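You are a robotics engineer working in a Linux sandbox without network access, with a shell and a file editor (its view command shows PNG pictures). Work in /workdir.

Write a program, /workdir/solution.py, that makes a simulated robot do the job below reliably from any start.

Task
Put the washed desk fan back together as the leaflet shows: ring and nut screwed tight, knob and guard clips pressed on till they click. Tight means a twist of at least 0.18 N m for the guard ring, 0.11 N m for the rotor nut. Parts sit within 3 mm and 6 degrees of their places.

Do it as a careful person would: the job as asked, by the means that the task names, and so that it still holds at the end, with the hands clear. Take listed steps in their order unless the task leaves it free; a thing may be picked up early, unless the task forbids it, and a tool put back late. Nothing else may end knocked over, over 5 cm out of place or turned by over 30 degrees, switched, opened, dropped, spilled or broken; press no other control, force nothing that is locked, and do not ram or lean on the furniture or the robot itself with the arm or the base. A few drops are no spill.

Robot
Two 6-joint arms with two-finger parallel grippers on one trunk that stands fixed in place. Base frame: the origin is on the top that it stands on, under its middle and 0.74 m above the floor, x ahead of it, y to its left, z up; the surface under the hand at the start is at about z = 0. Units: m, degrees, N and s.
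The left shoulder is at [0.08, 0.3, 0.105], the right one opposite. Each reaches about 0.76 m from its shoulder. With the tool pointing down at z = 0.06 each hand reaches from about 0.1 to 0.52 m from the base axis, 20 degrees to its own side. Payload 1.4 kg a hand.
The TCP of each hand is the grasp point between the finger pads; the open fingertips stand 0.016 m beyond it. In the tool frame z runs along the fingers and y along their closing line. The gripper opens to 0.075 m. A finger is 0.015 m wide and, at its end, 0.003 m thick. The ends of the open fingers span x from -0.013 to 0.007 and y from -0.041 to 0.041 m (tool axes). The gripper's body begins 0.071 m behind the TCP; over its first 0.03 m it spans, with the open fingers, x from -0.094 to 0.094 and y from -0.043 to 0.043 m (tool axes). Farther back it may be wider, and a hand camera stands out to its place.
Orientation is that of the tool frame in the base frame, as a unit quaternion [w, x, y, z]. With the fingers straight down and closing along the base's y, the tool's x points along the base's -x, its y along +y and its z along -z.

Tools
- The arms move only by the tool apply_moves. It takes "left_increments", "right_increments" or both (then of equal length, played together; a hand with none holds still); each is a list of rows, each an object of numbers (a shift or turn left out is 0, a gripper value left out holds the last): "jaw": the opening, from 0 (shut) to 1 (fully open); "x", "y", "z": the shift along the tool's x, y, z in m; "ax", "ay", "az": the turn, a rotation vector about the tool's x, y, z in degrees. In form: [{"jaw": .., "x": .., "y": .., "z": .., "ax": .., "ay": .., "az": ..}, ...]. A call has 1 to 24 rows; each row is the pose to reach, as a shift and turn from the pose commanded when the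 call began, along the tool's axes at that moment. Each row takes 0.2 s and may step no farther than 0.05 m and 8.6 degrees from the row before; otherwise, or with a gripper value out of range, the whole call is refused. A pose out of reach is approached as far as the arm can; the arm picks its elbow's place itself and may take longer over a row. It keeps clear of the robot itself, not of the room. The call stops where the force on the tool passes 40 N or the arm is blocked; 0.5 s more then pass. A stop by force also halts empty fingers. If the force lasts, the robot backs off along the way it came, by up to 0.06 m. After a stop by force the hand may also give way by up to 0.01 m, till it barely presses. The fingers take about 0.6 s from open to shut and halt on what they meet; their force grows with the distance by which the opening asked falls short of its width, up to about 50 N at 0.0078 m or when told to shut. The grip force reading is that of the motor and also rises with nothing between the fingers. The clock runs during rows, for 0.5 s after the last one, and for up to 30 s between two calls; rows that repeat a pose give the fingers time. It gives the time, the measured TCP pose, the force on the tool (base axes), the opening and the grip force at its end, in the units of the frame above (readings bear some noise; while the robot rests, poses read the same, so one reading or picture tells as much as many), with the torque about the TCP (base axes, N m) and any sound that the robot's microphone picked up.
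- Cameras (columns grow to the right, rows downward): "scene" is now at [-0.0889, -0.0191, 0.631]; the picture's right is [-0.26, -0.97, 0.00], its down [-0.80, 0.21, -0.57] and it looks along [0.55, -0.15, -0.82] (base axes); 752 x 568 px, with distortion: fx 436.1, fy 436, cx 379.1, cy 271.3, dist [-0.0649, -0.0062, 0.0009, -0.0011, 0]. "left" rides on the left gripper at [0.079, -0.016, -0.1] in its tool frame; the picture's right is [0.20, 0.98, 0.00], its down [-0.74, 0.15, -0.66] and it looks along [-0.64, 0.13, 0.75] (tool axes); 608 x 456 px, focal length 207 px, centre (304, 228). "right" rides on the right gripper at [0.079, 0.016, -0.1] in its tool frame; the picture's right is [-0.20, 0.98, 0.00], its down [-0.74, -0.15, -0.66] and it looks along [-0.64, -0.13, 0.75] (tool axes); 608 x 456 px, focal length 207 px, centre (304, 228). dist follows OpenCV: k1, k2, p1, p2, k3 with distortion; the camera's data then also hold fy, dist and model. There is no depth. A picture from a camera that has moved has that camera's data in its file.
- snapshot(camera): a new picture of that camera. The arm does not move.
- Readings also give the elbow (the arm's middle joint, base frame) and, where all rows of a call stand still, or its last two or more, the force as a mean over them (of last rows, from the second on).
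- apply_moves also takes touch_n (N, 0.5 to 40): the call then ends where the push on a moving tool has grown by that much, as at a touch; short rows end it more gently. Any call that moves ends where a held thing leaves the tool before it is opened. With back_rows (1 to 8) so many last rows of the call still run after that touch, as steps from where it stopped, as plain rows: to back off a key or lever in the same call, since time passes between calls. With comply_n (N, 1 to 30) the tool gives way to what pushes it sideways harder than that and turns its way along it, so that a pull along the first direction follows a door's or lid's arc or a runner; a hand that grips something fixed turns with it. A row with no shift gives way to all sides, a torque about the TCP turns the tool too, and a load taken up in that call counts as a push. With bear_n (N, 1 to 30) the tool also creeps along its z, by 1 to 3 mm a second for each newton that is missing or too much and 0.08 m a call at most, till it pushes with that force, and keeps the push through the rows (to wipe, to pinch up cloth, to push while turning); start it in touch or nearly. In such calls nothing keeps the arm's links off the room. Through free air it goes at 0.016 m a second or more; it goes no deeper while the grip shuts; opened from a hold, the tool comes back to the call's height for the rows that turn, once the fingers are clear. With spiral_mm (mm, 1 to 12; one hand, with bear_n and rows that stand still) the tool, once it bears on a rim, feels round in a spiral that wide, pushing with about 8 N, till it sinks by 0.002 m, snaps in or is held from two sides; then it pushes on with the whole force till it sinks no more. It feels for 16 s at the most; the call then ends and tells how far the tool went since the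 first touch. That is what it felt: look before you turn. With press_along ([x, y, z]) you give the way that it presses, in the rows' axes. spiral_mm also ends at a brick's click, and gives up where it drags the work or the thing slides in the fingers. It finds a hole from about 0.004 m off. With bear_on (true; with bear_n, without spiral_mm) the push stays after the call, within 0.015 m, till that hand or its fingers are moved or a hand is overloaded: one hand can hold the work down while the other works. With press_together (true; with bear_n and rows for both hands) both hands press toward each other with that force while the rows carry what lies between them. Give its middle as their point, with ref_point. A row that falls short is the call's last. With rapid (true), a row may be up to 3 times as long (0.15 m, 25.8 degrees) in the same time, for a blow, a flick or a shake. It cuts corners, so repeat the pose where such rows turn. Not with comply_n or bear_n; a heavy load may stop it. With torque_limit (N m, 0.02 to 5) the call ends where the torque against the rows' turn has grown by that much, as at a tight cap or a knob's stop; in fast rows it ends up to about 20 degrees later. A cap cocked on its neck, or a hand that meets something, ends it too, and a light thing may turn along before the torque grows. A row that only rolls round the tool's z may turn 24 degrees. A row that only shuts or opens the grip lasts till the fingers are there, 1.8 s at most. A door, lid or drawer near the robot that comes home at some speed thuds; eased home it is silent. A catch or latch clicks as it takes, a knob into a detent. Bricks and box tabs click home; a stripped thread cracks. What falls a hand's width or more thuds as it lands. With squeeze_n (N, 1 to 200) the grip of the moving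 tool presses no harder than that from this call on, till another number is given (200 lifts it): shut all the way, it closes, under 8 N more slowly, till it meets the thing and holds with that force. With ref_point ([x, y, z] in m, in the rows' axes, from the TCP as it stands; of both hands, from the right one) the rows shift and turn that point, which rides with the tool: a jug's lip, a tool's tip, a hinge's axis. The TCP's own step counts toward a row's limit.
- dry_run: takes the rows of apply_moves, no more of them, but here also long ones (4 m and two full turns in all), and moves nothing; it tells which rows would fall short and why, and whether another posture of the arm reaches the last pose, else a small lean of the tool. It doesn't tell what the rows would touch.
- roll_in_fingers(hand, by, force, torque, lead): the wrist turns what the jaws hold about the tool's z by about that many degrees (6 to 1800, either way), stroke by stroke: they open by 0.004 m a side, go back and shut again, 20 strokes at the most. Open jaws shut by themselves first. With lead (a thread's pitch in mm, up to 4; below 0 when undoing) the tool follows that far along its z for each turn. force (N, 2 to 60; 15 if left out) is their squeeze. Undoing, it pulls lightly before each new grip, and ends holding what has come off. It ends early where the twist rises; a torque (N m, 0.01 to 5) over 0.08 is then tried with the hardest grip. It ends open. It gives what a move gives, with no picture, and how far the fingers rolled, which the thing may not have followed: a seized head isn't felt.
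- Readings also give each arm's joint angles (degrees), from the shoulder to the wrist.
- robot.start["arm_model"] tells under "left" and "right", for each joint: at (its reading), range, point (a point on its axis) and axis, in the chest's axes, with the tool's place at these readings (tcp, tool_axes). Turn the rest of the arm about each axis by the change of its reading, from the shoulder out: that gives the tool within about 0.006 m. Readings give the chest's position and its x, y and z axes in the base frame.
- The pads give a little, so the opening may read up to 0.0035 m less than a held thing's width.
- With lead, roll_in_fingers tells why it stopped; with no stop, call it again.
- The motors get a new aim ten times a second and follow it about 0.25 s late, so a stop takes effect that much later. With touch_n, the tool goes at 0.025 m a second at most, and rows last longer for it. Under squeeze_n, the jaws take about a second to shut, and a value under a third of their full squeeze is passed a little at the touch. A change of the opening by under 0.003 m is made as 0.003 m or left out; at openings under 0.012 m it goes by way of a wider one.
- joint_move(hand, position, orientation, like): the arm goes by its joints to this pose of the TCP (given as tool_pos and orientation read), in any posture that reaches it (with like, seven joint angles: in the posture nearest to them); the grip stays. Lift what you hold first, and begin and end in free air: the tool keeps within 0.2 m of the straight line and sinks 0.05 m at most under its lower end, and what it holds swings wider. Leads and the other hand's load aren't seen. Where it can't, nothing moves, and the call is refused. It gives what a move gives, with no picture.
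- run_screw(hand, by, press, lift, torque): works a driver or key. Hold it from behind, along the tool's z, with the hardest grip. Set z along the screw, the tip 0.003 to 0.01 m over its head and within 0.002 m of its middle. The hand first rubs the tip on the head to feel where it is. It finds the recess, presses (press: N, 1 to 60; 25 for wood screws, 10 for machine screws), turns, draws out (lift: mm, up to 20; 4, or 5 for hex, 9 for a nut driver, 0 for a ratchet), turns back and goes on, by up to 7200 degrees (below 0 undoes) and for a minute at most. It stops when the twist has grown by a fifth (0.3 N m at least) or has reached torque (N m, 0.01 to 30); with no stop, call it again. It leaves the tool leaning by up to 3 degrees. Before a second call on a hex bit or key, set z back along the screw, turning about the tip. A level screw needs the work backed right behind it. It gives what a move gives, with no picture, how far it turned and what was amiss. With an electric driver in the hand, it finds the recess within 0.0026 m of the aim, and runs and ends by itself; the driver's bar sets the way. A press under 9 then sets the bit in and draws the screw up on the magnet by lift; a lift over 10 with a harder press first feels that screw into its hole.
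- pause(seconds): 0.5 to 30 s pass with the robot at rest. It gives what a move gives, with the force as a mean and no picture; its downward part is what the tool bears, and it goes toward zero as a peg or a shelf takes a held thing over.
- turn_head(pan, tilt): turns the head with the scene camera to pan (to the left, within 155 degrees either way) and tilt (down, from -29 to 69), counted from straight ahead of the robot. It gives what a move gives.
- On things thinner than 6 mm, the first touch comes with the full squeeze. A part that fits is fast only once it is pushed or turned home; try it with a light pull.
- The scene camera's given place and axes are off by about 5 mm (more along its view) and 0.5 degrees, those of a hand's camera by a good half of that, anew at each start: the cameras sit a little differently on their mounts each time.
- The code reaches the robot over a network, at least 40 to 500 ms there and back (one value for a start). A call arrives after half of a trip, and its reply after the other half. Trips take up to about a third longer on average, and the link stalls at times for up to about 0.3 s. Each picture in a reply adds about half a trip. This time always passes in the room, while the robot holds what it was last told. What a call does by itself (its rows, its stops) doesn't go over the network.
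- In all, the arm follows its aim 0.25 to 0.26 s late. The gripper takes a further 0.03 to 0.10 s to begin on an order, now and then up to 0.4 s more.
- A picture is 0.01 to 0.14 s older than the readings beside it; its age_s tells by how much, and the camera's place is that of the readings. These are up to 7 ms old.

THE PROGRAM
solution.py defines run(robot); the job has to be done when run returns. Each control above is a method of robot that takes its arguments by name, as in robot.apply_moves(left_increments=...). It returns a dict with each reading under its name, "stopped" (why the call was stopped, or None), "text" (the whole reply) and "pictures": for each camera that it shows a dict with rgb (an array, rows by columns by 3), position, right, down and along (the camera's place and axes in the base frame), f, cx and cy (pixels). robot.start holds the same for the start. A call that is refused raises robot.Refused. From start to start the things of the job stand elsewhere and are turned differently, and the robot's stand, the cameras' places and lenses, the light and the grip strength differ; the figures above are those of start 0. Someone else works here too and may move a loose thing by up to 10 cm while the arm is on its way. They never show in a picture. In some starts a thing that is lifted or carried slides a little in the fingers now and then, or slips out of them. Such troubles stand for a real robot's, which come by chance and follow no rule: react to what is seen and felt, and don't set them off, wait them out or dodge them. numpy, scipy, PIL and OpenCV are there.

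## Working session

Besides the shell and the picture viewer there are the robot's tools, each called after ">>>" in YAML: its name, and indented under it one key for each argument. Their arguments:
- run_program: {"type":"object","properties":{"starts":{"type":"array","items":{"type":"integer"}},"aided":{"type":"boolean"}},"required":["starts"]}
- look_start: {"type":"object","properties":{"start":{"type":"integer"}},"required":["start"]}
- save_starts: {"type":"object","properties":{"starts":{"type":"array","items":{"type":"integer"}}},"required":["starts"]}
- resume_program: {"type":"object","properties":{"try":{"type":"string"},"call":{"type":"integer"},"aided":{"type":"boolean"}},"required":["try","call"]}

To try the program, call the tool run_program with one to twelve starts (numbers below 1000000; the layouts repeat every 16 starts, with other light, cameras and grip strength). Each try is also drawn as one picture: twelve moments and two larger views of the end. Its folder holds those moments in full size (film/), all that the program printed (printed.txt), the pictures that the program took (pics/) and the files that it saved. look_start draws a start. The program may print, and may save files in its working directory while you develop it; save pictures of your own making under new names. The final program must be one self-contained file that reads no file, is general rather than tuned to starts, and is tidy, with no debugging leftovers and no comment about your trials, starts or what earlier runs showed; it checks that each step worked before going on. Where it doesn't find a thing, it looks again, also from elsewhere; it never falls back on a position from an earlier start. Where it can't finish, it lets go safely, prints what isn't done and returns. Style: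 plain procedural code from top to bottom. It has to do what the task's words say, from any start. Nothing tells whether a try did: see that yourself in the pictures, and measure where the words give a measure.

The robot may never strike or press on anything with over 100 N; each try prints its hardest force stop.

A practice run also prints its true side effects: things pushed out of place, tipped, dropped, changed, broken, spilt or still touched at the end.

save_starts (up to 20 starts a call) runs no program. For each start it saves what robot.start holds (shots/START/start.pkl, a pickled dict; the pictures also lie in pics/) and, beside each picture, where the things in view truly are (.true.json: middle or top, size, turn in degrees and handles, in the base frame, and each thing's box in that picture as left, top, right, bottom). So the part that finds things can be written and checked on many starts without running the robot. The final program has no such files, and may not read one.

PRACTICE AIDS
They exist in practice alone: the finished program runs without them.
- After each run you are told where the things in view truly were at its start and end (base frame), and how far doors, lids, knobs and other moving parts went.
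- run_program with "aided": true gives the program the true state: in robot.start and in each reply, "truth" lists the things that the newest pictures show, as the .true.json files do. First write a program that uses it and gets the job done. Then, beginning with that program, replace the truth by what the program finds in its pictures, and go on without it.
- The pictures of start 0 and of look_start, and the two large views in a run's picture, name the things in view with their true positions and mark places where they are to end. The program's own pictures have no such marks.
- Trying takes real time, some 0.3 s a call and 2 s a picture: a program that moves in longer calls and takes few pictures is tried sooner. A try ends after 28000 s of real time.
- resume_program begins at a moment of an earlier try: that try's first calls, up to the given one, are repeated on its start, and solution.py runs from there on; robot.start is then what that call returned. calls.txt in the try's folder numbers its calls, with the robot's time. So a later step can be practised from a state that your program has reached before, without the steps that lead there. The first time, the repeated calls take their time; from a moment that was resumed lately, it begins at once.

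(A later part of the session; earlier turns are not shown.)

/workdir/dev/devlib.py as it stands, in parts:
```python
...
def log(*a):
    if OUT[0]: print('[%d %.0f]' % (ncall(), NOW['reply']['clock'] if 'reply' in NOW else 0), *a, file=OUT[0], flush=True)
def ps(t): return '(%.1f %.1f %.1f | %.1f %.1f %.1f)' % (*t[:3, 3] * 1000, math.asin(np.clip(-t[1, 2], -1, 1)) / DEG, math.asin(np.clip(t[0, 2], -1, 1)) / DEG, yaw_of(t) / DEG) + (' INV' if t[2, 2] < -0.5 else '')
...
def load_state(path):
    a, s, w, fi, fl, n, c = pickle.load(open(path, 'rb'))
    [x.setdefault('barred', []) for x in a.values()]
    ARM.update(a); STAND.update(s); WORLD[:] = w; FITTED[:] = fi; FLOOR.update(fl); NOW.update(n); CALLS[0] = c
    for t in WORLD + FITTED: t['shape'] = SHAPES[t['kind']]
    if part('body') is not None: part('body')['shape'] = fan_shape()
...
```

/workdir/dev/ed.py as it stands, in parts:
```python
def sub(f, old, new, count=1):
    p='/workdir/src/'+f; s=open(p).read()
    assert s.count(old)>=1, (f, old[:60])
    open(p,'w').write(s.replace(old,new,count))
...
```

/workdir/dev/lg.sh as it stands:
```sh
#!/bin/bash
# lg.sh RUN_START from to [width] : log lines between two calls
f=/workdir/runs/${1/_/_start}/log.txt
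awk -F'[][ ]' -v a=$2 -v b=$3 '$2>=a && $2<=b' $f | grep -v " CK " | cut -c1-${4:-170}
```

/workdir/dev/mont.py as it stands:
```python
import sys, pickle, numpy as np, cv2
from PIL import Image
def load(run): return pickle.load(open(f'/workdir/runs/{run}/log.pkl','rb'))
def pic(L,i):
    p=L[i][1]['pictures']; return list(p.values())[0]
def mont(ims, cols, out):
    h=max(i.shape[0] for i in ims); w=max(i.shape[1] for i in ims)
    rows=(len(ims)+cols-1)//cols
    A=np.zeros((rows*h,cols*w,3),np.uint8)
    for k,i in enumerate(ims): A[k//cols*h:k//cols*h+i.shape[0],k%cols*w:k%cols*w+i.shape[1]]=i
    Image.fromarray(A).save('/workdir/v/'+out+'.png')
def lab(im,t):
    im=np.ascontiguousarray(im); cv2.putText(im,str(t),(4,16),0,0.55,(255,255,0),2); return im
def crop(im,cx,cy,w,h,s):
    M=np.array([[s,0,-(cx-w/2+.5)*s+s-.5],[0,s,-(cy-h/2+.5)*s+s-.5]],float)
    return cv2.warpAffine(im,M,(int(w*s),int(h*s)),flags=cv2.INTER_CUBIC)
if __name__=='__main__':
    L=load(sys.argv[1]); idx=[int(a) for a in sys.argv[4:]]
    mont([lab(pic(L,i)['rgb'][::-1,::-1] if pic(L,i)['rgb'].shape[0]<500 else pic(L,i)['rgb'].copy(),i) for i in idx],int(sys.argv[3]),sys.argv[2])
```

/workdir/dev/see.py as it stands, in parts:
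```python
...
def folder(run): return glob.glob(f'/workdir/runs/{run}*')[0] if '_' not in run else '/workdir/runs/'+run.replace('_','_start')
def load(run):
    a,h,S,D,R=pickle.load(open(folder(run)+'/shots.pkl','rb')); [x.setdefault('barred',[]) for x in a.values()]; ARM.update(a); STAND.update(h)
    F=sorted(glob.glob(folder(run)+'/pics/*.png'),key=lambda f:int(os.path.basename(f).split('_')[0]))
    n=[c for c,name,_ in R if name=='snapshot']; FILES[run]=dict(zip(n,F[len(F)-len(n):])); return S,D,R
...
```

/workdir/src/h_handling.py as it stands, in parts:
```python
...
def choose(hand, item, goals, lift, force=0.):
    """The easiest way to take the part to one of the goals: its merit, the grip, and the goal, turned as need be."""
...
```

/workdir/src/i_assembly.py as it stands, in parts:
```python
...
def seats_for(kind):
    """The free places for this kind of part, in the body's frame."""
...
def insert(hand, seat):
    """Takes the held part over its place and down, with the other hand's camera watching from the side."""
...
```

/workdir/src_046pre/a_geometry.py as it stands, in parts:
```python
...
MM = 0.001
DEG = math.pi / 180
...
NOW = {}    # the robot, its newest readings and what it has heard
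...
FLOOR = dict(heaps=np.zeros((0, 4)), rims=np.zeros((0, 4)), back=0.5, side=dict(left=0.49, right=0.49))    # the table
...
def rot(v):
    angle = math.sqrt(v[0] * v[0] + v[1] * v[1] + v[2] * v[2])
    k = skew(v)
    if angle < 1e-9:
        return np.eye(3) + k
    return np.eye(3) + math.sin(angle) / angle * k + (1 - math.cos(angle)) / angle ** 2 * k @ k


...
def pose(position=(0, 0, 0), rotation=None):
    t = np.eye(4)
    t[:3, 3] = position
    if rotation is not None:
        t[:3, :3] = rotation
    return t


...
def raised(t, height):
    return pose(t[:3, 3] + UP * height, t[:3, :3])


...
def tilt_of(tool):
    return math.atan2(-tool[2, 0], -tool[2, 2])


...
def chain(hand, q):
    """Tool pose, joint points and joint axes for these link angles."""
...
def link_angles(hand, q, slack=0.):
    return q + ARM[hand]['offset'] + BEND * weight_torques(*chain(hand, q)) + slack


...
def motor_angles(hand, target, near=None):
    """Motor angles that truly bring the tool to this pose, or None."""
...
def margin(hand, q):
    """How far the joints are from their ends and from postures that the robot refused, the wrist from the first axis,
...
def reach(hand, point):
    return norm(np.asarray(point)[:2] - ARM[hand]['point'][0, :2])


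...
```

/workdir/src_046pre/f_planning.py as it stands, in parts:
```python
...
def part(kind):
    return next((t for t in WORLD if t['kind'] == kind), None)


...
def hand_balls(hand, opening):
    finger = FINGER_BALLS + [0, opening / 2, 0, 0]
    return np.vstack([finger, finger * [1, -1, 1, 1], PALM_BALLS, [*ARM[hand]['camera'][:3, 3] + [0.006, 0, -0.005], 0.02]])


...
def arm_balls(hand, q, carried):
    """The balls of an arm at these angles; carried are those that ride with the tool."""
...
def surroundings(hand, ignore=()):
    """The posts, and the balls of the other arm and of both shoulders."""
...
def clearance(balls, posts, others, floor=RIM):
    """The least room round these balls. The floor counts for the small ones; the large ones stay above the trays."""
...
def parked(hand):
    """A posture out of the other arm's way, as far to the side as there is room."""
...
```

```bash
cd /workdir && head -20 runs/046_start172/log.txt | cut -c1-200; grep -n "WRIST" src/*.py; ls runs/046_start172; cat > /tmp/t.py <<'EOF'
import sys; sys.path.insert(0,'/workdir/dev')
from see import *
import devlib, glob
run='046_172'; S,D,R=load(run); ck=sorted(glob.glob(folder(run)+'/ck_*.pkl'))[0]; print(ck); load_state(ck)
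c=int(ck.split('_')[-1][:-4])
NOW['reply']=[r for cc,n,r in R if cc<=c and 'left_tool_pos' in r][-1]
for h in HANDS:
    q=ARM[h]['q']; b=arm_balls(h,q,hand_balls(h,0.07)); print(h,(b[-11:]*1000).round(), clearance(b,*surroundings(h)))
    print(chain(h,link_angles(h,q))[1]*1000)
EOF
python /tmp/t.py
```

```text
[42 62] calibrate [149 180 144 300 173 192 203 168 101  84  97  88  77 106 104  57 156 155 145]
[42 62] found body 0.70 (461 -54) front guard 0.58 (446 -432) rear guard 0.66 (455 339) rotor 0.82 (293 -279) ring 0.90 (461 150) nut 0.93 (305 180) knob 0.85 (242 144) clip 0.88 (233 294) clip 0.82 (
[42 62] stand (0.0 0.0 -1.0 | 0.1 -0.5 0.0)
[42 62] no travel left (155.0 464.5 260.0 | -24.5 13.9 60.0) INV
[42 62] no travel right (155.0 -464.5 260.0 | 24.5 13.9 -60.0) INV
[44 80] found body 0.65 (461 -51) front guard 0.52 (446 -435) rear guard 0.58 (461 342) rotor 0.77 (299 -276) ring 0.76 (464 153) nut 0.77 (308 180) knob 0.77 (242 141) clip 0.77 (233 294) clip 0.77 (
[44 80] ===== place_body body
[44 80] CK ('body',) cpu 19
[44 80] no travel right None
[44 80] no travel right None
[44 80] no travel right None
[44 80] TROUBLE cannot look at the body
[44 80] examine right body (461.0 -51.0 0.0 | -0.0 0.0 180.0) f0.00 T(461 -55 0 | tilt 0 yaw -177) d2
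[48 86] no travel left (155.0 464.5 260.0 | -24.5 13.9 60.0) INV
[48 86] no travel right (155.0 -464.5 260.0 | 24.5 13.9 -60.0) INV
[48 86] no travel left (155.0 464.5 260.0 | -24.5 13.9 60.0) INV
[48 86] no travel right (155.0 -464.5 260.0 | 24.5 13.9 -60.0) INV
[48 86] no travel left (155.0 464.5 260.0 | -24.5 13.9 60.0) INV
[48 86] no travel right (155.0 -464.5 260.0 | 24.5 13.9 -60.0) INV
[50 89] found body 0.65 (461 -51) front guard 0.53 (446 -435) rear guard 0.59 (461 342) rotor 0.77 (299 -276) ring 0.75 (464 153) nut 0.77 (308 180) knob 0.77 (242 144) clip 0.77 (233 330) clip 0.76 (
src/a_geometry.py:123:WRIST = (-0.044, 0, -0.17)                                   # in the tool frame
src/a_geometry.py:222:    wrist, *bulges = apply(tool, [WRIST, (-0.018, 0, -0.072), (0.075, 0, -0.117)])
src/f_planning.py:71:    wrist = apply(tool, WRIST)
calls.txt
ck_44.pkl
ck_80.pkl
film
film.png
log.txt
pics
printed.txt
shots.pkl
solution.py
/workdir/runs/046_start172/ck_44.pkl
left [[139. 340. 331.  18.]
 [125. 313. 316.  20.]
 [-10. 254. 344.  45.]
 [ 33. 280. 381.  45.]
 [ 77. 307. 418.  45.]
 [120. 333. 456.  45.]
 [164. 359. 493.  45.]
 [ 55. 293. 185.  45.]
 [ 22. 274. 264.  45.]
 [190. 375. 430.  45.]
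 [238. 404. 450.  45.]] -0.02973855268150015
[[ 60.   300.    63.9 ]
 [ 77.16 310.27 104.8 ]
 [-19.13 252.49 343.79]
 [156.19 357.75 491.43]
 [213.99 392.48 441.5 ]
 [197.25 380.45 392.73]]
right [[ 128. -345.  329.   18.]
 [ 114. -320.  312.   20.]
 [ -25. -251.  342.   45.]
 [  19. -277.  380.   45.]
 [  62. -302.  417.   45.]
 [ 106. -327.  455.   45.]
 [ 150. -353.  493.   45.]
 [  42. -289.  183.   45.]
 [   8. -270.  263.   45.]
 [ 179. -369.  431.   45.]
 [ 227. -397.  455.   45.]] -0.02883515423867071
[[  60.   -300.     63.9 ]
 [  77.36 -309.93  104.8 ]
 [ -20.55 -253.73  343.44]
 [ 155.48 -354.85  493.15]
 [ 216.29 -389.78  447.09]
 [ 200.27 -381.96  397.17]]
```

```bash
cd /workdir && diff src_045/f_planning.py src/f_planning.py; sed -n 205,239p src/a_geometry.py
```

```text
10c10
<                        (25, 0, -105, 18), (55, 0, -108, 18), (-75, 0, -170, 45)]) * MM
---
>                        (25, 0, -105, 18), (55, 0, -108, 18)]) * MM
32a33,34
>         if item['kind'] == 'front guard':
>             shown.update(solids=shown['solids'] + [DOME], wires=item['shape']['wires'])
69c71,73
<     links = np.vstack([np.linspace(points[2], points[3], 5), (points[1] + 2 * points[2]) / 3])
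---
>     wrist = apply(tool, WRIST)
>     links = np.vstack([np.linspace(points[2], points[3], 5), np.linspace(points[1], points[2], 4)[1:3],
>                        wrist, wrist + 1.5 * (points[4] - wrist)])
    """Motor angles that truly bring the tool to this pose, or None."""
    arm = ARM[hand]
    target = inv(footing(hand)) @ target
    if near is None:
        near = np.array([bearing(hand, target[:3, 3]) * arm['axis'][0, 2], 0.35, 1.4, 1., math.pi / 2, 0.])
    links = solve_chain(hand, target, near)
    if links is None:
        return None
    return 2 * (links - arm['offset']) + arm['offset'] - link_angles(hand, links - arm['offset'])


def margin(hand, q):
    """How far the joints are from their ends and from postures that the robot refused, the wrist from the first axis,
    and the palm and the camera from their own arm. A millimetre counts as 0.7 degrees."""
    if q is None:
        return -1.
    arm, (tool, points, _) = ARM[hand], chain(hand, q)
    wrist, *bulges = apply(tool, [WRIST, (-0.018, 0, -0.072), (0.075, 0, -0.117)])
    own = np.vstack([points[0] * [1, 1, 0.4], np.linspace(points[1], points[2], 7)])
    apart = np.linalg.norm(np.array(bulges)[:, None] - own, axis=2) - KEEP_OFF
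    return float(min((q - arm['range'][:, 0]).min(), (arm['range'][:, 1] - q).min(), q[2] - 18 * DEG,
                     12 * min(apart.min(), reach(hand, wrist) - 0.06), *[norm(q - bad) - 6 * DEG for bad in arm['barred']]))


def bearing(hand, point):
    d = np.asarray(point)[:2] - ARM[hand]['point'][0, :2]
    return math.atan2(d[1], d[0])


def reach(hand, point):
    return norm(np.asarray(point)[:2] - ARM[hand]['point'][0, :2])


def around(hand, angle, radius, height):
    return np.append(ARM[hand]['point'][0, :2] + radius * np.array([math.cos(angle), math.sin(angle)]), height)
```

```bash
cd /workdir && cat > /tmp/e1.py <<'EOF'
import sys; sys.path.insert(0,'/workdir/dev')
from ed import sub, between
sub('f_planning.py', """np.linspace(points[1], points[2], 4)[1:3],
                       wrist, wrist + 1.5 * (points[4] - wrist)])""", """(points[1] + 2 * points[2]) / 3,
                       wrist, wrist + 1.5 * (points[4] - wrist)])""")
EOF
python /tmp/e1.py; python /tmp/t.py | grep -v "^ \[" ; cat > /tmp/t2.py <<'EOF'
import sys; sys.path.insert(0,'/workdir/dev')
from see import *
import devlib, glob, re
# replan every fetch of a run with the current source, compare merits
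for run in sys.argv[1:]:
    S,D,R=load(run); lines=open(folder(run)+'/log.txt').read().split('\n')
    out=[]
    for l in lines:
        m=re.match(r'\[(\d+) \d+\] ===== mount (.*)',l)
        if not m: continue
        c,kind=int(m[1]),m[2]
        load_state(folder(run)+'/ck_%d.pkl'%c); NOW['reply']=[r for cc,n,r in R if cc<=c and 'left_tool_pos' in r][-1]
        fan=part('body'); loose=[t for t in WORLD if t['kind']==kind]
        if not loose: continue
        it=min(loose,key=lambda t:min(reach(h,t['pose'][:3,3]) for h in HANDS)-0.5*t['merit'])
        FLOOR['rims']=np.zeros((0,4))
        for h in HANDS: ARM[h]['q']=parked(h)
        h=min(HANDS,key=lambda h:reach(h,it['pose'][:3,3]))
        seat,rest,gates=SEATS[kind]; t0=time.time()
        r=devlib.choose(h,it,[fan['pose']@s for s in seats_for(kind)],(gates[0]-seat+20)*MM,24 if kind in SNAPS else 8)
        out.append('%s %.2f'%(kind[:5],r[0]))
    print(run,*out,sep=' | ')
EOF
(OMP_NUM_THREADS=1 python /tmp/t2.py 045_156 045_158 045_167 045_170 > /tmp/n.txt &  FAN_SRC=/workdir/src_045 OMP_NUM_THREADS=1 python /tmp/t2.py 045_156 045_158 045_167 045_170 > /tmp/o.txt; wait); cat /tmp/o.txt /tmp/n.txt
```

```text
/workdir/runs/046_start172/ck_44.pkl
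left [[163. 355. 341.  18.]
[[ 60.   300.    63.9 ]
right [[ 153. -358.  341.   18.]
[[  60.   -300.     63.9 ]
045_156 | knob 0.96 | rear  0.88 | ring 0.92 | rotor 0.94 | nut 0.92 | front 0.92
045_158 | knob 0.97 | rear  0.95 | ring 0.99 | rotor 0.83 | nut 0.99 | front 0.80 | clip 0.56 | clip 0.50 | clip 0.72 | clip 0.54
045_167 | knob 0.98 | rear  0.95 | ring 0.99 | rotor 0.80 | nut 0.99 | front 0.78 | clip 0.70 | clip 0.77 | clip 0.63 | clip -1.00
045_170 | knob 0.99 | rear  0.79 | ring 0.89 | rotor 0.94 | nut 0.77 | front 0.91 | clip 0.68 | clip 0.37 | clip 0.74 | clip 0.45
045_156 | knob 0.96 | rear  0.88 | ring 0.92 | rotor 0.94 | nut 0.92 | front 0.92
045_158 | knob 0.97 | rear  0.95 | ring 0.99 | rotor 0.83 | nut 0.99 | front 0.80 | clip 0.56 | clip 0.50 | clip 0.72 | clip 0.54
045_167 | knob 0.98 | rear  0.95 | ring 0.99 | rotor 0.80 | nut 0.99 | front 0.78 | clip 0.70 | clip 0.77 | clip 0.63 | clip -1.00
045_170 | knob 0.99 | rear  0.79 | ring 0.89 | rotor 0.94 | nut 0.77 | front 0.91 | clip 0.68 | clip 0.37 | clip 0.74 | clip 0.45
```

>>> run_program:
  starts: [172,173,175,160,161,162]
  aided: true

```text
start 172: the program ran to its end; ended at 1536 s after 794 calls; force stops 0; side effects: none; picture: runs/047_start172/film.png
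truly, at the start (base frame, m): desk fan body middle [0.427, -0.057, 0.084], turned -87.0 degrees; rear guard middle [0.458, 0.343, 0.036], turned -57.0 degrees; fan rotor middle [0.304, -0.279, 0.02], turned -55.0 degrees; front guard middle [0.447, -0.432, 0.029], turned -90.0 degrees; speed knob middle [0.244, 0.142, 0.013], turned -44.0 degrees; guard ring middle [0.462, 0.154, 0.011], turned -91.0 degrees; rotor nut middle [0.309, 0.183, 0.015], turned 62.0 degrees; guard clip middle [0.232, 0.33, 0.013], turned 83.0 degrees; guard clip middle [0.232, 0.296, 0.013], turned 53.0 degrees; guard clip middle [0.318, -0.462, 0.013], turned 32.0 degrees; guard clip middle [0.31, -0.412, 0.013], turned 25.0 degrees; left fan tray middle [0.374, 0.265, 0.006], turned -91.0 degrees; right fan tray middle [0.385, -0.365, 0.006], turned -90.0 degrees; daisy t-shirt middle [0.332, 0.587, 0.044], its own corners (two of the hem, then the upper outer ends) [[0.34, 0.493, 0.003], [0.314, 0.597, 0.002], [0.461, 0.506, 0.012], [0.273, 0.518, 0.001]], the middle of its top edge [0.364, 0.697, 0.005], 12% lying open; desk fan leaflet middle [0.647, -0.045, 0.133], turned -90.0 degrees
truly, at the end (base frame, m): desk fan body middle [0.238, -0.026, 0.084], turned -95.0 degrees; rear guard middle [0.271, -0.029, 0.136], turned -95.0 degrees; fan rotor middle [0.272, -0.029, 0.141], turned -7.0 degrees; front guard middle [0.271, -0.029, 0.177], turned -4.0 degrees; speed knob middle [0.16, -0.02, 0.03], turned -78.0 degrees; guard ring middle [0.272, -0.029, 0.115], turned -142.0 degrees; rotor nut middle [0.272, -0.029, 0.166], turned 30.0 degrees; guard clip middle [0.194, -0.094, 0.165], turned 17.0 degrees; guard clip middle [0.206, 0.048, 0.165], turned 47.0 degrees; guard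 clip middle [0.336, -0.106, 0.165], turned 161.0 degrees; guard clip middle [0.348, 0.036, 0.165], turned 91.0 degrees; daisy t-shirt middle [0.332, 0.587, 0.044], its own corners (two of the hem, then the upper outer ends) [[0.34, 0.493, 0.003], [0.314, 0.597, 0.002], [0.461, 0.506, 0.012], [0.273, 0.518, 0.001]], the middle of its top edge [0.364, 0.697, 0.005], 12% lying open; right fan tray middle [0.385, -0.365, 0.006], turned -90.0 degrees; left fan tray middle [0.374, 0.265, 0.006], turned -91.0 degrees
Setback: the clip has been moved.
The fan is put together.

start 173: the program ran to its end; ended at 1613 s after 790 calls; force stops 0; side effects: none; picture: runs/047_start173/film.png
truly, at the start (base frame, m): desk fan body middle [0.419, 0.2, 0.084], turned -88.0 degrees; rear guard middle [0.443, 0.537, 0.036], turned -90.0 degrees; fan rotor middle [0.304, -0.079, 0.02], turned -55.0 degrees; front guard middle [0.447, -0.232, 0.029], turned -90.0 degrees; speed knob middle [0.385, 0.343, 0.013], turned 114.0 degrees; guard ring middle [0.475, 0.365, 0.011], turned -90.0 degrees; rotor nut middle [0.339, 0.391, 0.015], turned 90.0 degrees; guard clip middle [0.261, 0.461, 0.013], turned -66.0 degrees; guard clip middle [0.22, 0.298, 0.008], turned -55.0 degrees; guard clip middle [0.212, -0.313, 0.008], turned 132.0 degrees; guard clip middle [0.335, -0.222, 0.013], turned -56.0 degrees; right fan tray middle [0.385, -0.165, 0.006], turned -90.0 degrees; left fan tray middle [0.385, 0.475, 0.006], turned -90.0 degrees; desk fan leaflet middle [0.647, 0.155, 0.133], turned -90.0 degrees
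truly, at the end (base frame, m): desk fan body middle [0.231, 0.14, 0.084], turned -90.0 degrees; rear guard middle [0.265, 0.14, 0.136], turned 179.0 degrees; fan rotor middle [0.265, 0.14, 0.141], turned -3.0 degrees; front guard middle [0.265, 0.14, 0.177], turned -1.0 degrees; speed knob middle [0.153, 0.14, 0.03], turned 10.0 degrees; guard ring middle [0.265, 0.14, 0.115], turned -141.0 degrees; rotor nut middle [0.265, 0.14, 0.166], turned 35.0 degrees; guard clip middle [0.336, 0.068, 0.165], turned -143.0 degrees; guard clip middle [0.195, 0.212, 0.165], turned -25.0 degrees; guard clip middle [0.193, 0.069, 0.165], turned 60.0 degrees; guard clip middle [0.337, 0.21, 0.165], turned 178.0 degrees; left fan tray middle [0.385, 0.475, 0.006], turned -90.0 degrees; right fan tray middle [0.385, -0.165, 0.006], turned -90.0 degrees; daisy t-shirt middle [0.332, 0.787, 0.044], its own corners (two of the hem, then the upper outer ends) [[0.34, 0.693, 0.003], [0.314, 0.797, 0.002], [0.461, 0.706, 0.012], [0.273, 0.718, 0.001]], the middle of its top edge [0.364, 0.897, 0.005], 12% lying open
Setback: the clip has been moved.
The fan is put together.

start 175: the program ran to its end; ended at 1681 s after 747 calls; force stops 0; side effects: none; picture: runs/047_start175/film.png
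truly, at the start (base frame, m): desk fan body middle [0.422, -0.08, 0.084], turned 95.0 degrees; rear guard middle [0.365, 0.378, 0.036], turned 2.0 degrees; fan rotor middle [0.292, -0.298, 0.02], turned -53.0 degrees; front guard middle [0.44, -0.446, 0.029], turned -88.0 degrees; speed knob middle [0.376, 0.168, 0.013], turned -88.0 degrees; guard ring middle [0.442, 0.164, 0.011], turned -74.0 degrees; rotor nut middle [0.301, 0.137, 0.015], turned -35.0 degrees; guard clip middle [0.24, 0.128, 0.013], turned 4.0 degrees; guard clip middle [0.269, 0.245, 0.013], turned -86.0 degrees; guard clip middle [0.317, -0.532, 0.013], turned -37.0 degrees; left fan tray middle [0.368, 0.272, 0.006], turned -87.0 degrees; right fan tray middle [0.376, -0.381, 0.006], turned -88.0 degrees; daisy t-shirt middle [0.332, 0.587, 0.044], its own corners (two of the hem, then the upper outer ends) [[0.34, 0.493, 0.003], [0.314, 0.597, 0.002], [0.461, 0.506, 0.012], [0.273, 0.518, 0.001]], the middle of its top edge [0.364, 0.697, 0.005], 12% lying open; desk fan leaflet middle [0.647, -0.045, 0.133], turned -90.0 degrees
truly, at the end (base frame, m): desk fan body middle [0.285, -0.045, 0.084], turned 95.0 degrees; rear guard middle [0.252, -0.048, 0.136], turned -85.0 degrees; fan rotor middle [0.252, -0.048, 0.141], turned 4.0 degrees; front guard middle [0.252, -0.048, 0.177], turned 5.0 degrees; speed knob middle [0.363, -0.037, 0.03], turned -112.0 degrees; guard ring middle [0.251, -0.048, 0.115], turned -121.0 degrees; rotor nut middle [0.251, -0.048, 0.166], turned -67.0 degrees; guard clip middle [0.316, 0.03, 0.165], turned 18.0 degrees; guard clip middle [0.174, 0.017, 0.165], turned -135.0 degrees; guard clip middle [0.187, -0.126, 0.165], turned -60.0 degrees; guard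 clip middle [0.329, -0.113, 0.165], turned -11.0 degrees; daisy t-shirt middle [0.332, 0.587, 0.044], its own corners (two of the hem, then the upper outer ends) [[0.34, 0.493, 0.003], [0.314, 0.597, 0.002], [0.461, 0.506, 0.012], [0.273, 0.518, 0.001]], the middle of its top edge [0.364, 0.697, 0.005], 12% lying open; right fan tray middle [0.376, -0.381, 0.006], turned -88.0 degrees; left fan tray middle [0.368, 0.272, 0.006], turned -87.0 degrees
Setback: the clip has been moved.
The fan is put together.

start 160: the program ran to its end; ended at 1106 s after 557 calls; force stops 0; side effects: none; picture: runs/047_start160/film.png
truly, at the start (base frame, m): desk fan body middle [0.319, -0.182, 0.084], turned 177.0 degrees; rear guard middle [0.379, 0.214, 0.036], turned -5.0 degrees; fan rotor middle [0.254, -0.429, 0.02], turned -55.0 degrees; front guard middle [0.397, -0.582, 0.029], turned -90.0 degrees; speed knob middle [0.16, 0.234, 0.008], turned -177.0 degrees; guard ring middle [0.454, -0.006, 0.011], turned 166.0 degrees; rotor nut middle [0.217, 0.205, 0.015], turned 7.0 degrees; guard clip middle [0.19, -0.029, 0.013], turned -86.0 degrees; guard clip middle [0.263, -0.015, 0.013], turned 134.0 degrees; guard clip middle [0.434, -0.431, 0.013], turned 179.0 degrees; guard clip middle [0.284, -0.596, 0.013], turned 58.0 degrees; daisy t-shirt middle [0.282, 0.437, 0.044], its own corners (two of the hem, then the upper outer ends) [[0.29, 0.343, 0.003], [0.264, 0.447, 0.002], [0.411, 0.356, 0.012], [0.223, 0.368, 0.001]], the middle of its top edge [0.314, 0.547, 0.005], 12% lying open; right fan tray middle [0.335, -0.515, 0.006], turned -90.0 degrees; left fan tray middle [0.335, 0.125, 0.006], turned -90.0 degrees
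truly, at the end (base frame, m): desk fan body middle [0.271, -0.162, 0.084], turned 155.0 degrees; rear guard middle [0.256, -0.193, 0.136], turned -26.0 degrees; fan rotor middle [0.256, -0.193, 0.141], turned -27.0 degrees; front guard middle [0.397, -0.582, 0.029], turned -90.0 degrees; speed knob middle [0.304, -0.092, 0.03], turned 118.0 degrees; guard ring middle [0.256, -0.193, 0.115], turned 113.0 degrees; rotor nut middle [0.215, 0.206, 0.015], turned 6.0 degrees; guard clip middle [0.19, -0.029, 0.013], turned -86.0 degrees; guard clip middle [0.263, -0.015, 0.013], turned 134.0 degrees; guard clip middle [0.434, -0.431, 0.013], turned 179.0 degrees; guard clip middle [0.284, -0.596, 0.013], turned 58.0 degrees; daisy t-shirt middle [0.282, 0.437, 0.044], its own corners (two of the hem, then the upper outer ends) [[0.29, 0.343, 0.003], [0.264, 0.447, 0.002], [0.411, 0.356, 0.012], [0.223, 0.368, 0.001]], the middle of its top edge [0.314, 0.547, 0.005], 12% lying open; right fan tray middle [0.335, -0.515, 0.006], turned -90.0 degrees; left fan tray middle [0.335, 0.125, 0.006], turned -90.0 degrees
Setback: no way over the place of the nut.
Setback: cannot look at the fan.
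Setback: cannot look at the fan.
Setback: cannot look at the fan.
Setback: cannot look at the fan.
Setback: cannot look at the fan.
Setback: cannot look at the fan.
Not done: mount nut, screw nut, mount front guard, mount clip, mount clip, mount clip, mount clip

start 161: the program ran to its end; ended at 1520 s after 848 calls; force stops 0; side effects: none; picture: runs/047_start161/film.png
truly, at the start (base frame, m): desk fan body middle [0.367, -0.091, 0.084], turned -105.0 degrees; rear guard middle [0.453, 0.274, 0.037], turned 89.0 degrees; fan rotor middle [0.254, -0.329, 0.02], turned -55.0 degrees; front guard middle [0.397, -0.482, 0.029], turned -90.0 degrees; speed knob middle [0.264, 0.343, 0.013], turned -144.0 degrees; guard ring middle [0.391, 0.104, 0.011], turned -122.0 degrees; rotor nut middle [0.243, 0.212, 0.015], turned 129.0 degrees; guard clip middle [0.197, 0.124, 0.013], turned 125.0 degrees; guard clip middle [0.235, 0.146, 0.013], turned 52.0 degrees; guard clip middle [0.27, -0.569, 0.013], turned 18.0 degrees; guard clip middle [0.211, -0.498, 0.013], turned 91.0 degrees; left fan tray middle [0.335, 0.225, 0.006], turned -90.0 degrees; right fan tray middle [0.335, -0.415, 0.006], turned -90.0 degrees; daisy t-shirt middle [0.282, 0.537, 0.044], its own corners (two of the hem, then the upper outer ends) [[0.29, 0.443, 0.003], [0.264, 0.547, 0.002], [0.411, 0.456, 0.012], [0.223, 0.468, 0.001]], the middle of its top edge [0.314, 0.647, 0.005], 12% lying open; desk fan leaflet middle [0.597, -0.095, 0.133], turned -90.0 degrees
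truly, at the end (base frame, m): desk fan body middle [0.236, -0.023, 0.084], turned -92.0 degrees; rear guard middle [0.27, -0.025, 0.136], turned 87.0 degrees; fan rotor middle [0.27, -0.025, 0.141], turned -5.0 degrees; front guard middle [0.27, -0.025, 0.177], turned -3.0 degrees; speed knob middle [0.158, -0.02, 0.03], turned 113.0 degrees; guard ring middle [0.27, -0.025, 0.115], turned -161.0 degrees; rotor nut middle [0.27, -0.025, 0.166], turned 68.0 degrees; guard clip middle [0.196, -0.093, 0.165], turned 156.0 degrees; guard clip middle [0.202, 0.05, 0.165], turned 5.0 degrees; guard clip middle [0.338, -0.1, 0.165], turned -121.0 degrees; guard clip middle [0.345, 0.043, 0.165], turned -168.0 degrees; daisy t-shirt middle [0.282, 0.537, 0.044], its own corners (two of the hem, then the upper outer ends) [[0.29, 0.443, 0.003], [0.264, 0.547, 0.002], [0.411, 0.456, 0.012], [0.223, 0.468, 0.001]], the middle of its top edge [0.314, 0.647, 0.005], 12% lying open; right fan tray middle [0.335, -0.415, 0.006], turned -90.0 degrees; left fan tray middle [0.335, 0.225, 0.006], turned -90.0 degrees
The fan is put together.

start 162: the program ran to its end; ended at 1479 s after 698 calls; force stops 0; side effects: none; picture: runs/047_start162/film.png
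truly, at the start (base frame, m): desk fan body middle [0.399, -0.131, 0.084], turned 100.0 degrees; rear guard middle [0.457, 0.259, 0.036], turned -164.0 degrees; fan rotor middle [0.304, -0.379, 0.02], turned -55.0 degrees; front guard middle [0.447, -0.532, 0.029], turned -90.0 degrees; speed knob middle [0.492, 0.132, 0.013], turned 99.0 degrees; guard ring middle [0.462, 0.061, 0.011], turned -84.0 degrees; rotor nut middle [0.279, 0.17, 0.015], turned 98.0 degrees; guard clip middle [0.223, 0.213, 0.013], turned -129.0 degrees; guard clip middle [0.33, 0.235, 0.013], turned -33.0 degrees; guard clip middle [0.259, -0.545, 0.013], turned -134.0 degrees; guard clip middle [0.26, -0.6, 0.013], turned 126.0 degrees; left fan tray middle [0.36, 0.16, 0.006], turned -84.0 degrees; right fan tray middle [0.385, -0.465, 0.006], turned -90.0 degrees; daisy t-shirt middle [0.332, 0.487, 0.044], its own corners (two of the hem, then the upper outer ends) [[0.34, 0.393, 0.003], [0.314, 0.497, 0.002], [0.461, 0.406, 0.012], [0.273, 0.418, 0.001]], the middle of its top edge [0.364, 0.597, 0.005], 12% lying open; desk fan leaflet middle [0.647, -0.145, 0.133], turned -90.0 degrees
truly, at the end (base frame, m): desk fan body middle [0.28, -0.093, 0.084], turned 100.0 degrees; rear guard middle [0.247, -0.099, 0.136], turned 99.0 degrees; fan rotor middle [0.246, -0.099, 0.141], turned 8.0 degrees; front guard middle [0.247, -0.099, 0.177], turned 10.0 degrees; speed knob middle [0.357, -0.079, 0.03], turned 98.0 degrees; guard ring middle [0.246, -0.099, 0.115], turned -128.0 degrees; rotor nut middle [0.246, -0.099, 0.166], turned 64.0 degrees; guard clip middle [0.164, -0.04, 0.165], turned 150.0 degrees; guard clip middle [0.305, -0.017, 0.165], turned -87.0 degrees;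 guard clip middle [0.188, -0.181, 0.165], turned -23.0 degrees; guard clip middle [0.329, -0.158, 0.165], turned 152.0 degrees; daisy t-shirt middle [0.332, 0.487, 0.044], its own corners (two of the hem, then the upper outer ends) [[0.34, 0.393, 0.003], [0.314, 0.497, 0.002], [0.461, 0.406, 0.012], [0.273, 0.418, 0.001]], the middle of its top edge [0.364, 0.597, 0.005], 12% lying open; right fan tray middle [0.385, -0.465, 0.006], turned -90.0 degrees; left fan tray middle [0.361, 0.16, 0.006], turned -84.0 degrees
The fan is put together.
```

```bash
cd /workdir && cp -r src src_047 && grep -n "=====" runs/047_start160/log.txt | head -12; dev/lg.sh 047_160 44 70 200 | grep -v "  load" | head; grep -A32 "===== mount nut" runs/047_start160/log.txt | cut -c1-210 | head -50
```

```text
5:[56 109] ===== place_body body
12:[81 162] ===== mount knob
39:[142 283] ===== mount rear guard
60:[202 384] ===== mount ring
94:[299 572] ===== screw ring
110:[366 730] ===== mount rotor
124:[401 793] ===== mount nut
165:[552 1096] ===== empty_hands
[56 109] found body 0.76 (320 -219) front guard 0.54 (398 -585) rear guard 0.73 (380 213) rotor 0.76 (257 -426) ring 0.78 (452 -6) nut 0.69 (218 204) knob 0.76 (158 234) clip 0.87 (263 -12) clip 0.84 
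[56 109] ===== place_body body
[62 125] examine right body (316.4 -216.2 -0.4 | -0.1 0.1 86.9) f0.74 T(317 -216 0 | tilt 0 yaw 87) d3
[62 125] spot (260.0 -190.0 0.0 | -0.0 0.0 66.9)
[62 125] choose right body merit 0.98 tilt 16 aside 19 -12 pinch [ -0.    -0.   117.42]
[69 138] take right body f0.78 gap 25.0 grip err [-2.31 -0.    0.06] d4
[401 793] ===== mount nut
[401 793] CK ('nut',) cpu 88
[408 811]   rim at 42
[408 811] examine left nut (216.7 205.0 6.9 | 0.3 -0.3 -5.6) f0.97 T(217 205 5 | tilt 0 yaw 7) d292
[408 811] choose left nut merit 0.75 tilt 36 aside -56 2 pinch [-0.   -0.   11.88]
[414 826] take left nut f0.94 gap 26.5 grip err [0.63 0.   0.22] d293
[416 828]   load nut f0.84 dgrip [-0.7 -0.2  0.  -0.  -1.8 -0. ] d294
[416 828] no travel left None
[416 828] TROUBLE no way over the place of the nut
[417 832] put_down left 7 (216.5 205.3 6.7 | 0.3 -0.3 -5.6)
[422 841]   dip 4.0 True [-2.4, 0.7, 2.4]
[445 882] fan (256.2 -192.7 0.8 | -0.0 0.2 63.5) f0.77 l0.83 d298
[445 882] found body 0.76 (256 -193) front guard 0.54 (398 -585) nut 0.67 (218 207) clip 0.85 (437 -432) clip 0.82 (266 -18) clip 0.76 (284 -603) clip 0.71 (191 -27) back 0.56 {'left': 0.49, 'right': np.float64
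[445 882] no travel right None
[445 882] no travel right None
[447 890] TROUBLE cannot look at the fan
[466 924] fan (255.9 -192.5 0.6 | 0.0 0.2 63.5) f0.79 l0.80 d302
[466 924] found body 0.76 (256 -192) front guard 0.57 (398 -588) nut 0.67 (218 207) clip 0.85 (437 -435) clip 0.85 (266 -18) clip 0.75 (284 -606) clip 0.69 (188 -27) back 0.56 {'left': 0.49, 'right': np.float64
[466 924] no travel right None
[466 924] no travel right None
[468 932] TROUBLE cannot look at the fan
[487 965] fan (255.5 -193.1 0.7 | -0.1 0.3 63.5) f0.79 l0.83 d306
[487 965] found body 0.76 (255 -193) front guard 0.55 (398 -585) nut 0.67 (218 207) clip 0.86 (437 -435) clip 0.82 (263 -18) clip 0.77 (284 -606) clip 0.69 (191 -27) back 0.56 {'left': 0.49, 'right': np.float64
[487 965] no travel right None
[487 965] no travel right None
[489 973] TROUBLE cannot look at the fan
[508 1006] fan (256.0 -192.5 0.7 | 0.0 0.2 63.5) f0.79 l0.81 d310
[508 1006] found body 0.76 (256 -192) front guard 0.55 (398 -588) nut 0.69 (212 204) clip 0.87 (437 -435) clip 0.82 (263 -15) clip 0.75 (284 -603) clip 0.70 (188 -27) back 0.56 {'left': 0.49, 'right': np.float6
[508 1006] no travel right None
[508 1006] no travel right None
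[510 1014] TROUBLE cannot look at the fan
[529 1047] fan (255.5 -192.5 0.8 | 0.0 0.3 63.5) f0.78 l0.82 d314
[529 1047] found body 0.76 (256 -193) front guard 0.56 (398 -588) nut 0.67 (218 207) clip 0.85 (440 -435) clip 0.82 (266 -18) clip 0.72 (284 -603) clip 0.71 (191 -33) back 0.56 {'left': 0.49, 'right': np.float6
```

View /workdir/runs/047_start160/film.png

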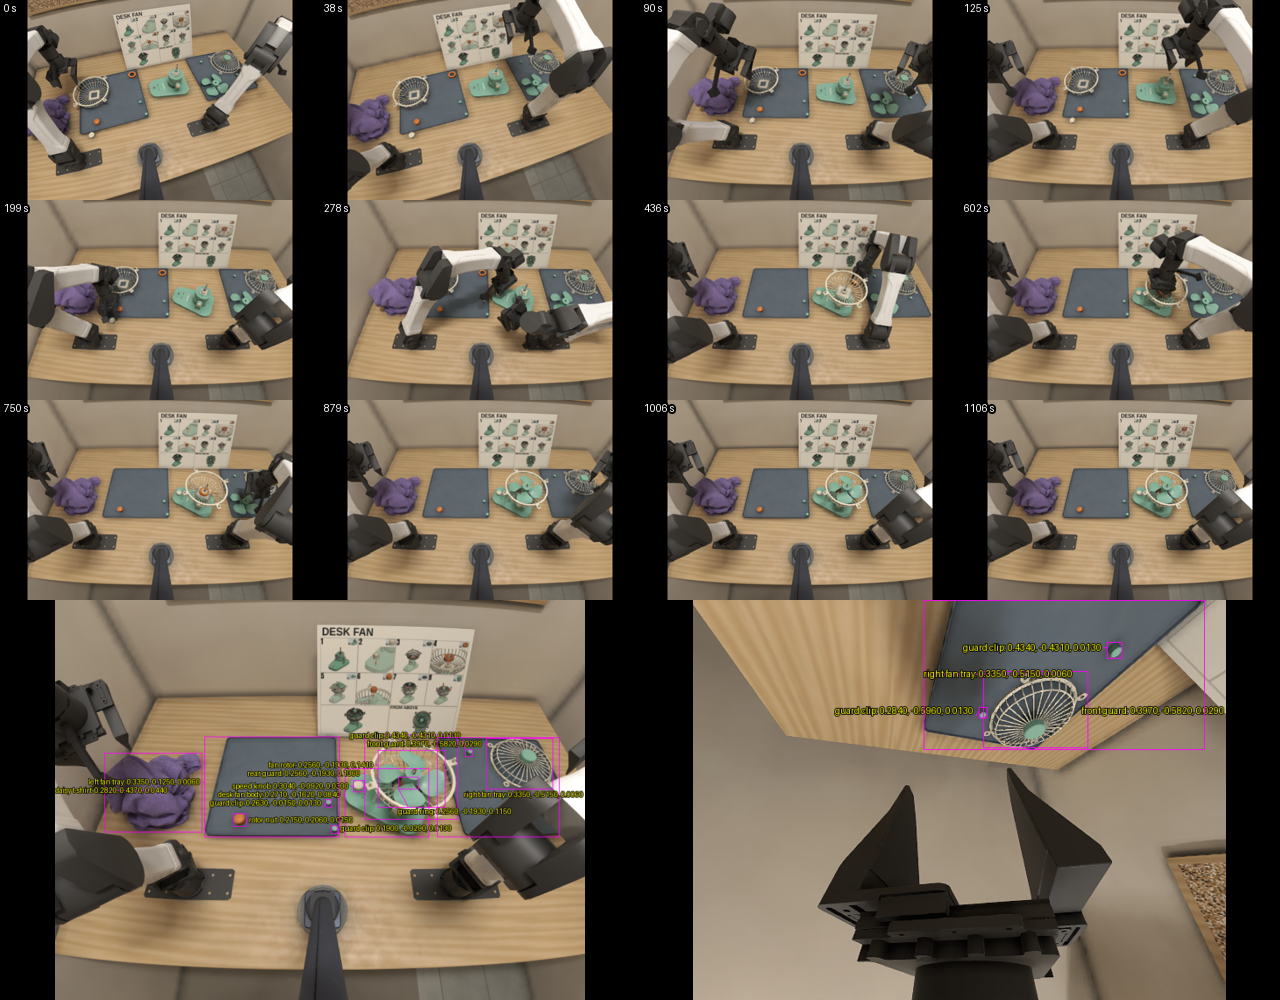

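```bash
cd /workdir && sed -n 118,203p src/a_geometry.py; cat > /tmp/t.py <<'EOF'
import sys; sys.path.insert(0,'/workdir/dev')
from see import *
import devlib, glob
run='047_160'; S,D,R=load(run); load_state(folder(run)+'/ck_401.pkl')
NOW['reply']=[r for cc,n,r in R if cc<=416 and 'left_tool_pos' in r][-1]
fan=part('body'); it=part('nut'); it['pose']=D[292][1][0]['pose']; FLOOR['rims']=np.zeros((0,4))
m,grip,goal=devlib.choose('left',it,[fan['pose']@s for s in seats_for('nut')],(167.3-156+20)*MM,8)
print(m, ps(goal), ps(goal@grip))
for dz in (0,0.016,0.027,0.031):
  for dt in (0,-1,-2,-3,2):
    T=raised(goal@grip,dz)@pose(PINCH)@pose(rotation=rot([0,dt*DEG,0]))@pose(-PINCH); q=motor_angles('left',T)
    print(dz,dt,round(tilt_of(T)/DEG),None if q is None else np.degrees(q).round(), round(margin('left',q)/DEG,1))
EOF
python /tmp/t.py
```

```text
# calibrated at each start, and bend a little under load.

JOINTS = [0, 1, 3, 4, 5, 6]
BEND = np.array([0.04, 0.04, 0.07, 0.12, 0.6, 0.3]) * DEG    # per N m
PLAY = np.array([0.1, 0., 0., 0.03, 0.06, 0.03]) * DEG
WRIST = (-0.044, 0, -0.17)                                   # in the tool frame
KEEP_OFF = np.array([[95, 122] + 6 * [72], [132, 82] + 6 * [74]]) * MM    # palm and camera, from foot, shoulder and upper arm


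def set_up_arm(hand, start):
    model = start['arm_model'][hand]
    chest = np.array(start['chest position'])
    axes = np.array(model['axis'])[JOINTS]
    arm = ARM[hand] = dict(
        at=np.radians(model['at'])[JOINTS], range=np.radians(model['range'])[JOINTS],
        point=np.array(model['point'])[JOINTS] + chest, axis=axes / np.linalg.norm(axes, axis=1)[:, None],
        tool=pose(model['tcp'] + chest, orthonormal(model['tool_axes'])),
        offset=np.zeros(6), shift=np.zeros(3), mount=np.eye(4), slack=np.zeros(6), load=None, barred=[],
        sag=np.array([0., -0.15, 0.1, -0.1, 0., 0.]) * DEG, drag=np.array([0.22, 0.5, 0.27, 0.33, 0.32, 0.27]) * DEG)
    arm['k'] = np.array([skew(a) for a in arm['axis']])
    arm['kk'] = arm['k'] @ arm['k']
    arm['camera'] = inv(arm['tool']) @ given_pose(start['pictures'][hand])
    arm['aim'] = arm['q'] = arm['at'].copy()


def given_pose(picture):
    return pose(picture['position'], orthonormal([picture['right'], picture['down'], picture['along']]))


def chain(hand, q):
    """Tool pose, joint points and joint axes for these link angles."""
    arm = ARM[hand]
    d = (q - arm['at'])[:, None, None]
    turns = np.eye(3) + np.sin(d) * arm['k'] + (1 - np.cos(d)) * arm['kk']
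    r, t = np.eye(3), np.zeros(3)
    points, axes = np.empty((6, 3)), np.empty((6, 3))
    for i in range(6):
        points[i], axes[i] = r @ arm['point'][i] + t, r @ arm['axis'][i]
        r = r @ turns[i]
        t = points[i] - r @ arm['point'][i]
    return pose(t, r) @ arm['tool'], points, axes


def levers(point, points, axes):
    """Jacobian of a frame at this point."""
    d, a = (point - points).T, axes.T
    return np.array([a[1] * d[2] - a[2] * d[1], a[2] * d[0] - a[0] * d[2], a[0] * d[1] - a[1] * d[0], *a])


def jacobian(hand, q):
    tool, points, axes = chain(hand, q)
    return levers(tool[:3, 3], points, axes)


def weight_torques(tool, points, axes):
    centres = np.array([points[0], (points[1] + points[2]) / 2, (points[2] + points[3]) / 2, points[4], points[5],
                        apply(tool, [-0.035, 0, -0.095])])
    weights = 9.8 * np.array([0, 1.2, 0.9, 0.45, 0.4, 0.6])
    beyond = np.cumsum((weights[:, None] * centres)[::-1], 0)[::-1] - np.cumsum(weights[::-1])[::-1, None] * points
    return axes[:, 1] * beyond[:, 0] - axes[:, 0] * beyond[:, 1]


def link_angles(hand, q, slack=0.):
    return q + ARM[hand]['offset'] + BEND * weight_torques(*chain(hand, q)) + slack


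def footing(hand):
    return STAND['pose'] @ pose(ARM[hand]['shift'])


def true_tool(hand, q, slack=0.):
    return footing(hand) @ chain(hand, link_angles(hand, q, slack))[0]


def solve_chain(hand, target, q):
    for _ in range(25):
        tool, points, axes = chain(hand, q)
        error = gap(tool, target)
        if np.abs(error).max() < 2e-5:
            return q
        j = levers(tool[:3, 3], points, axes)
        step = np.linalg.solve(j.T @ j + 1e-5 * np.eye(6), j.T @ error)
        q = q + step * min(1., 0.5 / np.abs(step).max())
    return None

Traceback (most recent call last):
  File "/tmp/t.py", line 8, in <module>
    print(m, ps(goal), ps(goal@grip))
             ~~^^^^^^
  File "/workdir/dev/devlib.py", line 12, in ps
    def ps(t): return '(%.1f %.1f %.1f | %.1f %.1f %.1f)' % (*t[:3, 3] * 1000, math.asin(np.clip(-t[1, 2], -1, 1)) / DEG, math.asin(np.clip(t[0, 2], -1, 1)) / DEG, yaw_of(t) / DEG) + (' INV' if t[2, 2] < -0.5 else '')
                                                              ~^^^^^^^
TypeError: 'NoneType' object is not subscriptable
```

```bash
cd /workdir && sed -i "s/^fan=part('body'); it/ARM['right']['q']=parked('right'); fan=part('body'); it/" /tmp/t.py && python /tmp/t.py
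```

```text
Traceback (most recent call last):
  File "/tmp/t.py", line 8, in <module>
    print(m, ps(goal), ps(goal@grip))
             ~~^^^^^^
  File "/workdir/dev/devlib.py", line 12, in ps
    def ps(t): return '(%.1f %.1f %.1f | %.1f %.1f %.1f)' % (*t[:3, 3] * 1000, math.asin(np.clip(-t[1, 2], -1, 1)) / DEG, math.asin(np.clip(t[0, 2], -1, 1)) / DEG, yaw_of(t) / DEG) + (' INV' if t[2, 2] < -0.5 else '')
                                                              ~^^^^^^^
TypeError: 'NoneType' object is not subscriptable
```

```bash
cd /workdir && cat dev/see.py | head -20; sed -i "s/^ARM\['right'\]\['q'\]=parked('right'); fan/for h in HANDS: ARM[h]['q']=parked(h)\nprint(FLOOR['side'], [ps(t['pose']) for t in WORLD], ps(D[292][1][0]['pose']), D[292][1][0]['kind']); fan/" /tmp/t.py && python /tmp/t.py 2>&1 | head -3
```

```text
# see.py RUN cols size items...   item: d<k> = overlay of fit k (all its views), r<k> = the same without marks, or call[,cx,cy,w] of a shot
import sys; sys.path.insert(0,'/workdir/dev')
from devlib import *
import mont
from PIL import Image
def overlay(view, things, others=(), size=500, pad=14, span=3, box=None, marks=True, zoom=True):
    S=blockers(view,list(things)+list(others)); TR=[traces(view,t,S) for t in things]; TR=[t for t in TR if len(t['points'])]
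    if not TR: return cv2.resize(view['rgb'][::-1,::-1],(size,size*3//4))
    P=np.vstack([t['pixels'] for t in (TR[:1] if zoom else TR)]); lo,hi=P.min(0)-pad,P.max(0)+pad; c=(lo+hi)/2; w=max((hi-lo).max()*(1.5 if zoom and len(TR)>1 else 1),70)
    s=size/w; M=np.array([[s,0,size/2-c[0]*s],[0,s,size/2-c[1]*s]])
    if view['name']!='scene': M=np.array([[-s,0,size/2+c[0]*s],[0,-s,size/2+c[1]*s]])
    im=cv2.warpAffine(view['rgb'],M,(size,size),flags=cv2.INTER_CUBIC)
    for t in TR if marks else []:
        off,cl=find_edges(view,t,span)
        for p,n,o,c_ in zip(t['pixels'],t['normals'],off,cl):
            a=M@[*p,1]; b=M@[*(p+n*o),1]
            if c_>0.15: cv2.line(im,tuple((a*16).astype(int)),tuple((b*16).astype(int)),(255,0,255),1,cv2.LINE_AA,4)
            cv2.circle(im,tuple((a*16).astype(int)),18,(0,0,255) if c_>0.15 else (255,0,0),-1,cv2.LINE_AA,4)
    return im
def folder(run): return glob.glob(f'/workdir/runs/{run}*')[0] if '_' not in run else '/workdir/runs/'+run.replace('_','_start')
{'left': 0.49, 'right': np.float64(0.8059999999999998)} ['(255.8 -193.0 0.6 | -0.1 0.4 63.4)', '(398.0 -585.0 5.0 | -0.0 0.0 0.0)', '(218.0 204.0 5.0 | -0.0 0.0 0.0)', '(263.0 -12.0 5.0 | -0.0 0.0 0.0)', '(440.0 -435.0 5.0 | -0.0 0.0 0.0)', '(284.0 -606.0 5.0 | -0.0 0.0 0.0)', '(191.0 -33.0 5.0 | -0.0 0.0 0.0)'] (212.5 216.0 18.5 | 71.3 18.7 -72.8) nut
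Traceback (most recent call last):
  File "/tmp/t.py", line 9, in <module>
```

```bash
cd /workdir && sed -i "s/D\[292\]/D[293]/g" /tmp/t.py && python /tmp/t.py 2>&1 | tail -21
```

```text
0.7541243116250438 (256.9 -192.8 156.6 | -0.1 0.4 13.5) (254.7 -187.4 176.5 | 32.7 13.2 -67.7) INV
0 0 36 [68. 37. 48. 59. 89.  3.] 29.0
0 -1 37 [68. 35. 51. 56. 89.  3.] 31.5
0 -2 38 [68. 33. 54. 54. 90.  3.] 34.0
0 -3 39 [68. 32. 57. 52. 90.  3.] 36.3
0 2 34 [68. 40. 41. 65. 89.  3.] 22.6
0.016 0 36 [68. 39. 40. 65. 89.  3.] 21.7
0.016 -1 37 [68. 37. 44. 62. 89.  3.] 25.8
0.016 -2 38 [68. 35. 47. 59. 90.  3.] 28.9
0.016 -3 39 [68. 34. 51. 56. 90.  3.] 31.5
0.016 2 34 [68. 45. 29. 72. 89.  3.] 10.5
0.027 0 36 [68. 42. 32. 70. 89.  3.] 13.5
0.027 -1 37 [68. 39. 37. 66. 89.  3.] 19.1
0.027 -2 38 [68. 37. 42. 63. 90.  3.] 23.5
0.027 -3 39 [68. 35. 45. 60. 90.  3.] 27.4
0.027 2 34 None -57.3
0.031 0 36 [68. 44. 27. 72. 89.  3.] 9.3
0.031 -1 37 [68. 41. 34. 68. 89.  3.] 16.0
0.031 -2 38 [68. 38. 39. 65. 90.  3.] 21.0
0.031 -3 39 [68. 36. 43. 62. 90.  3.] 25.2
0.031 2 34 None -57.3
```

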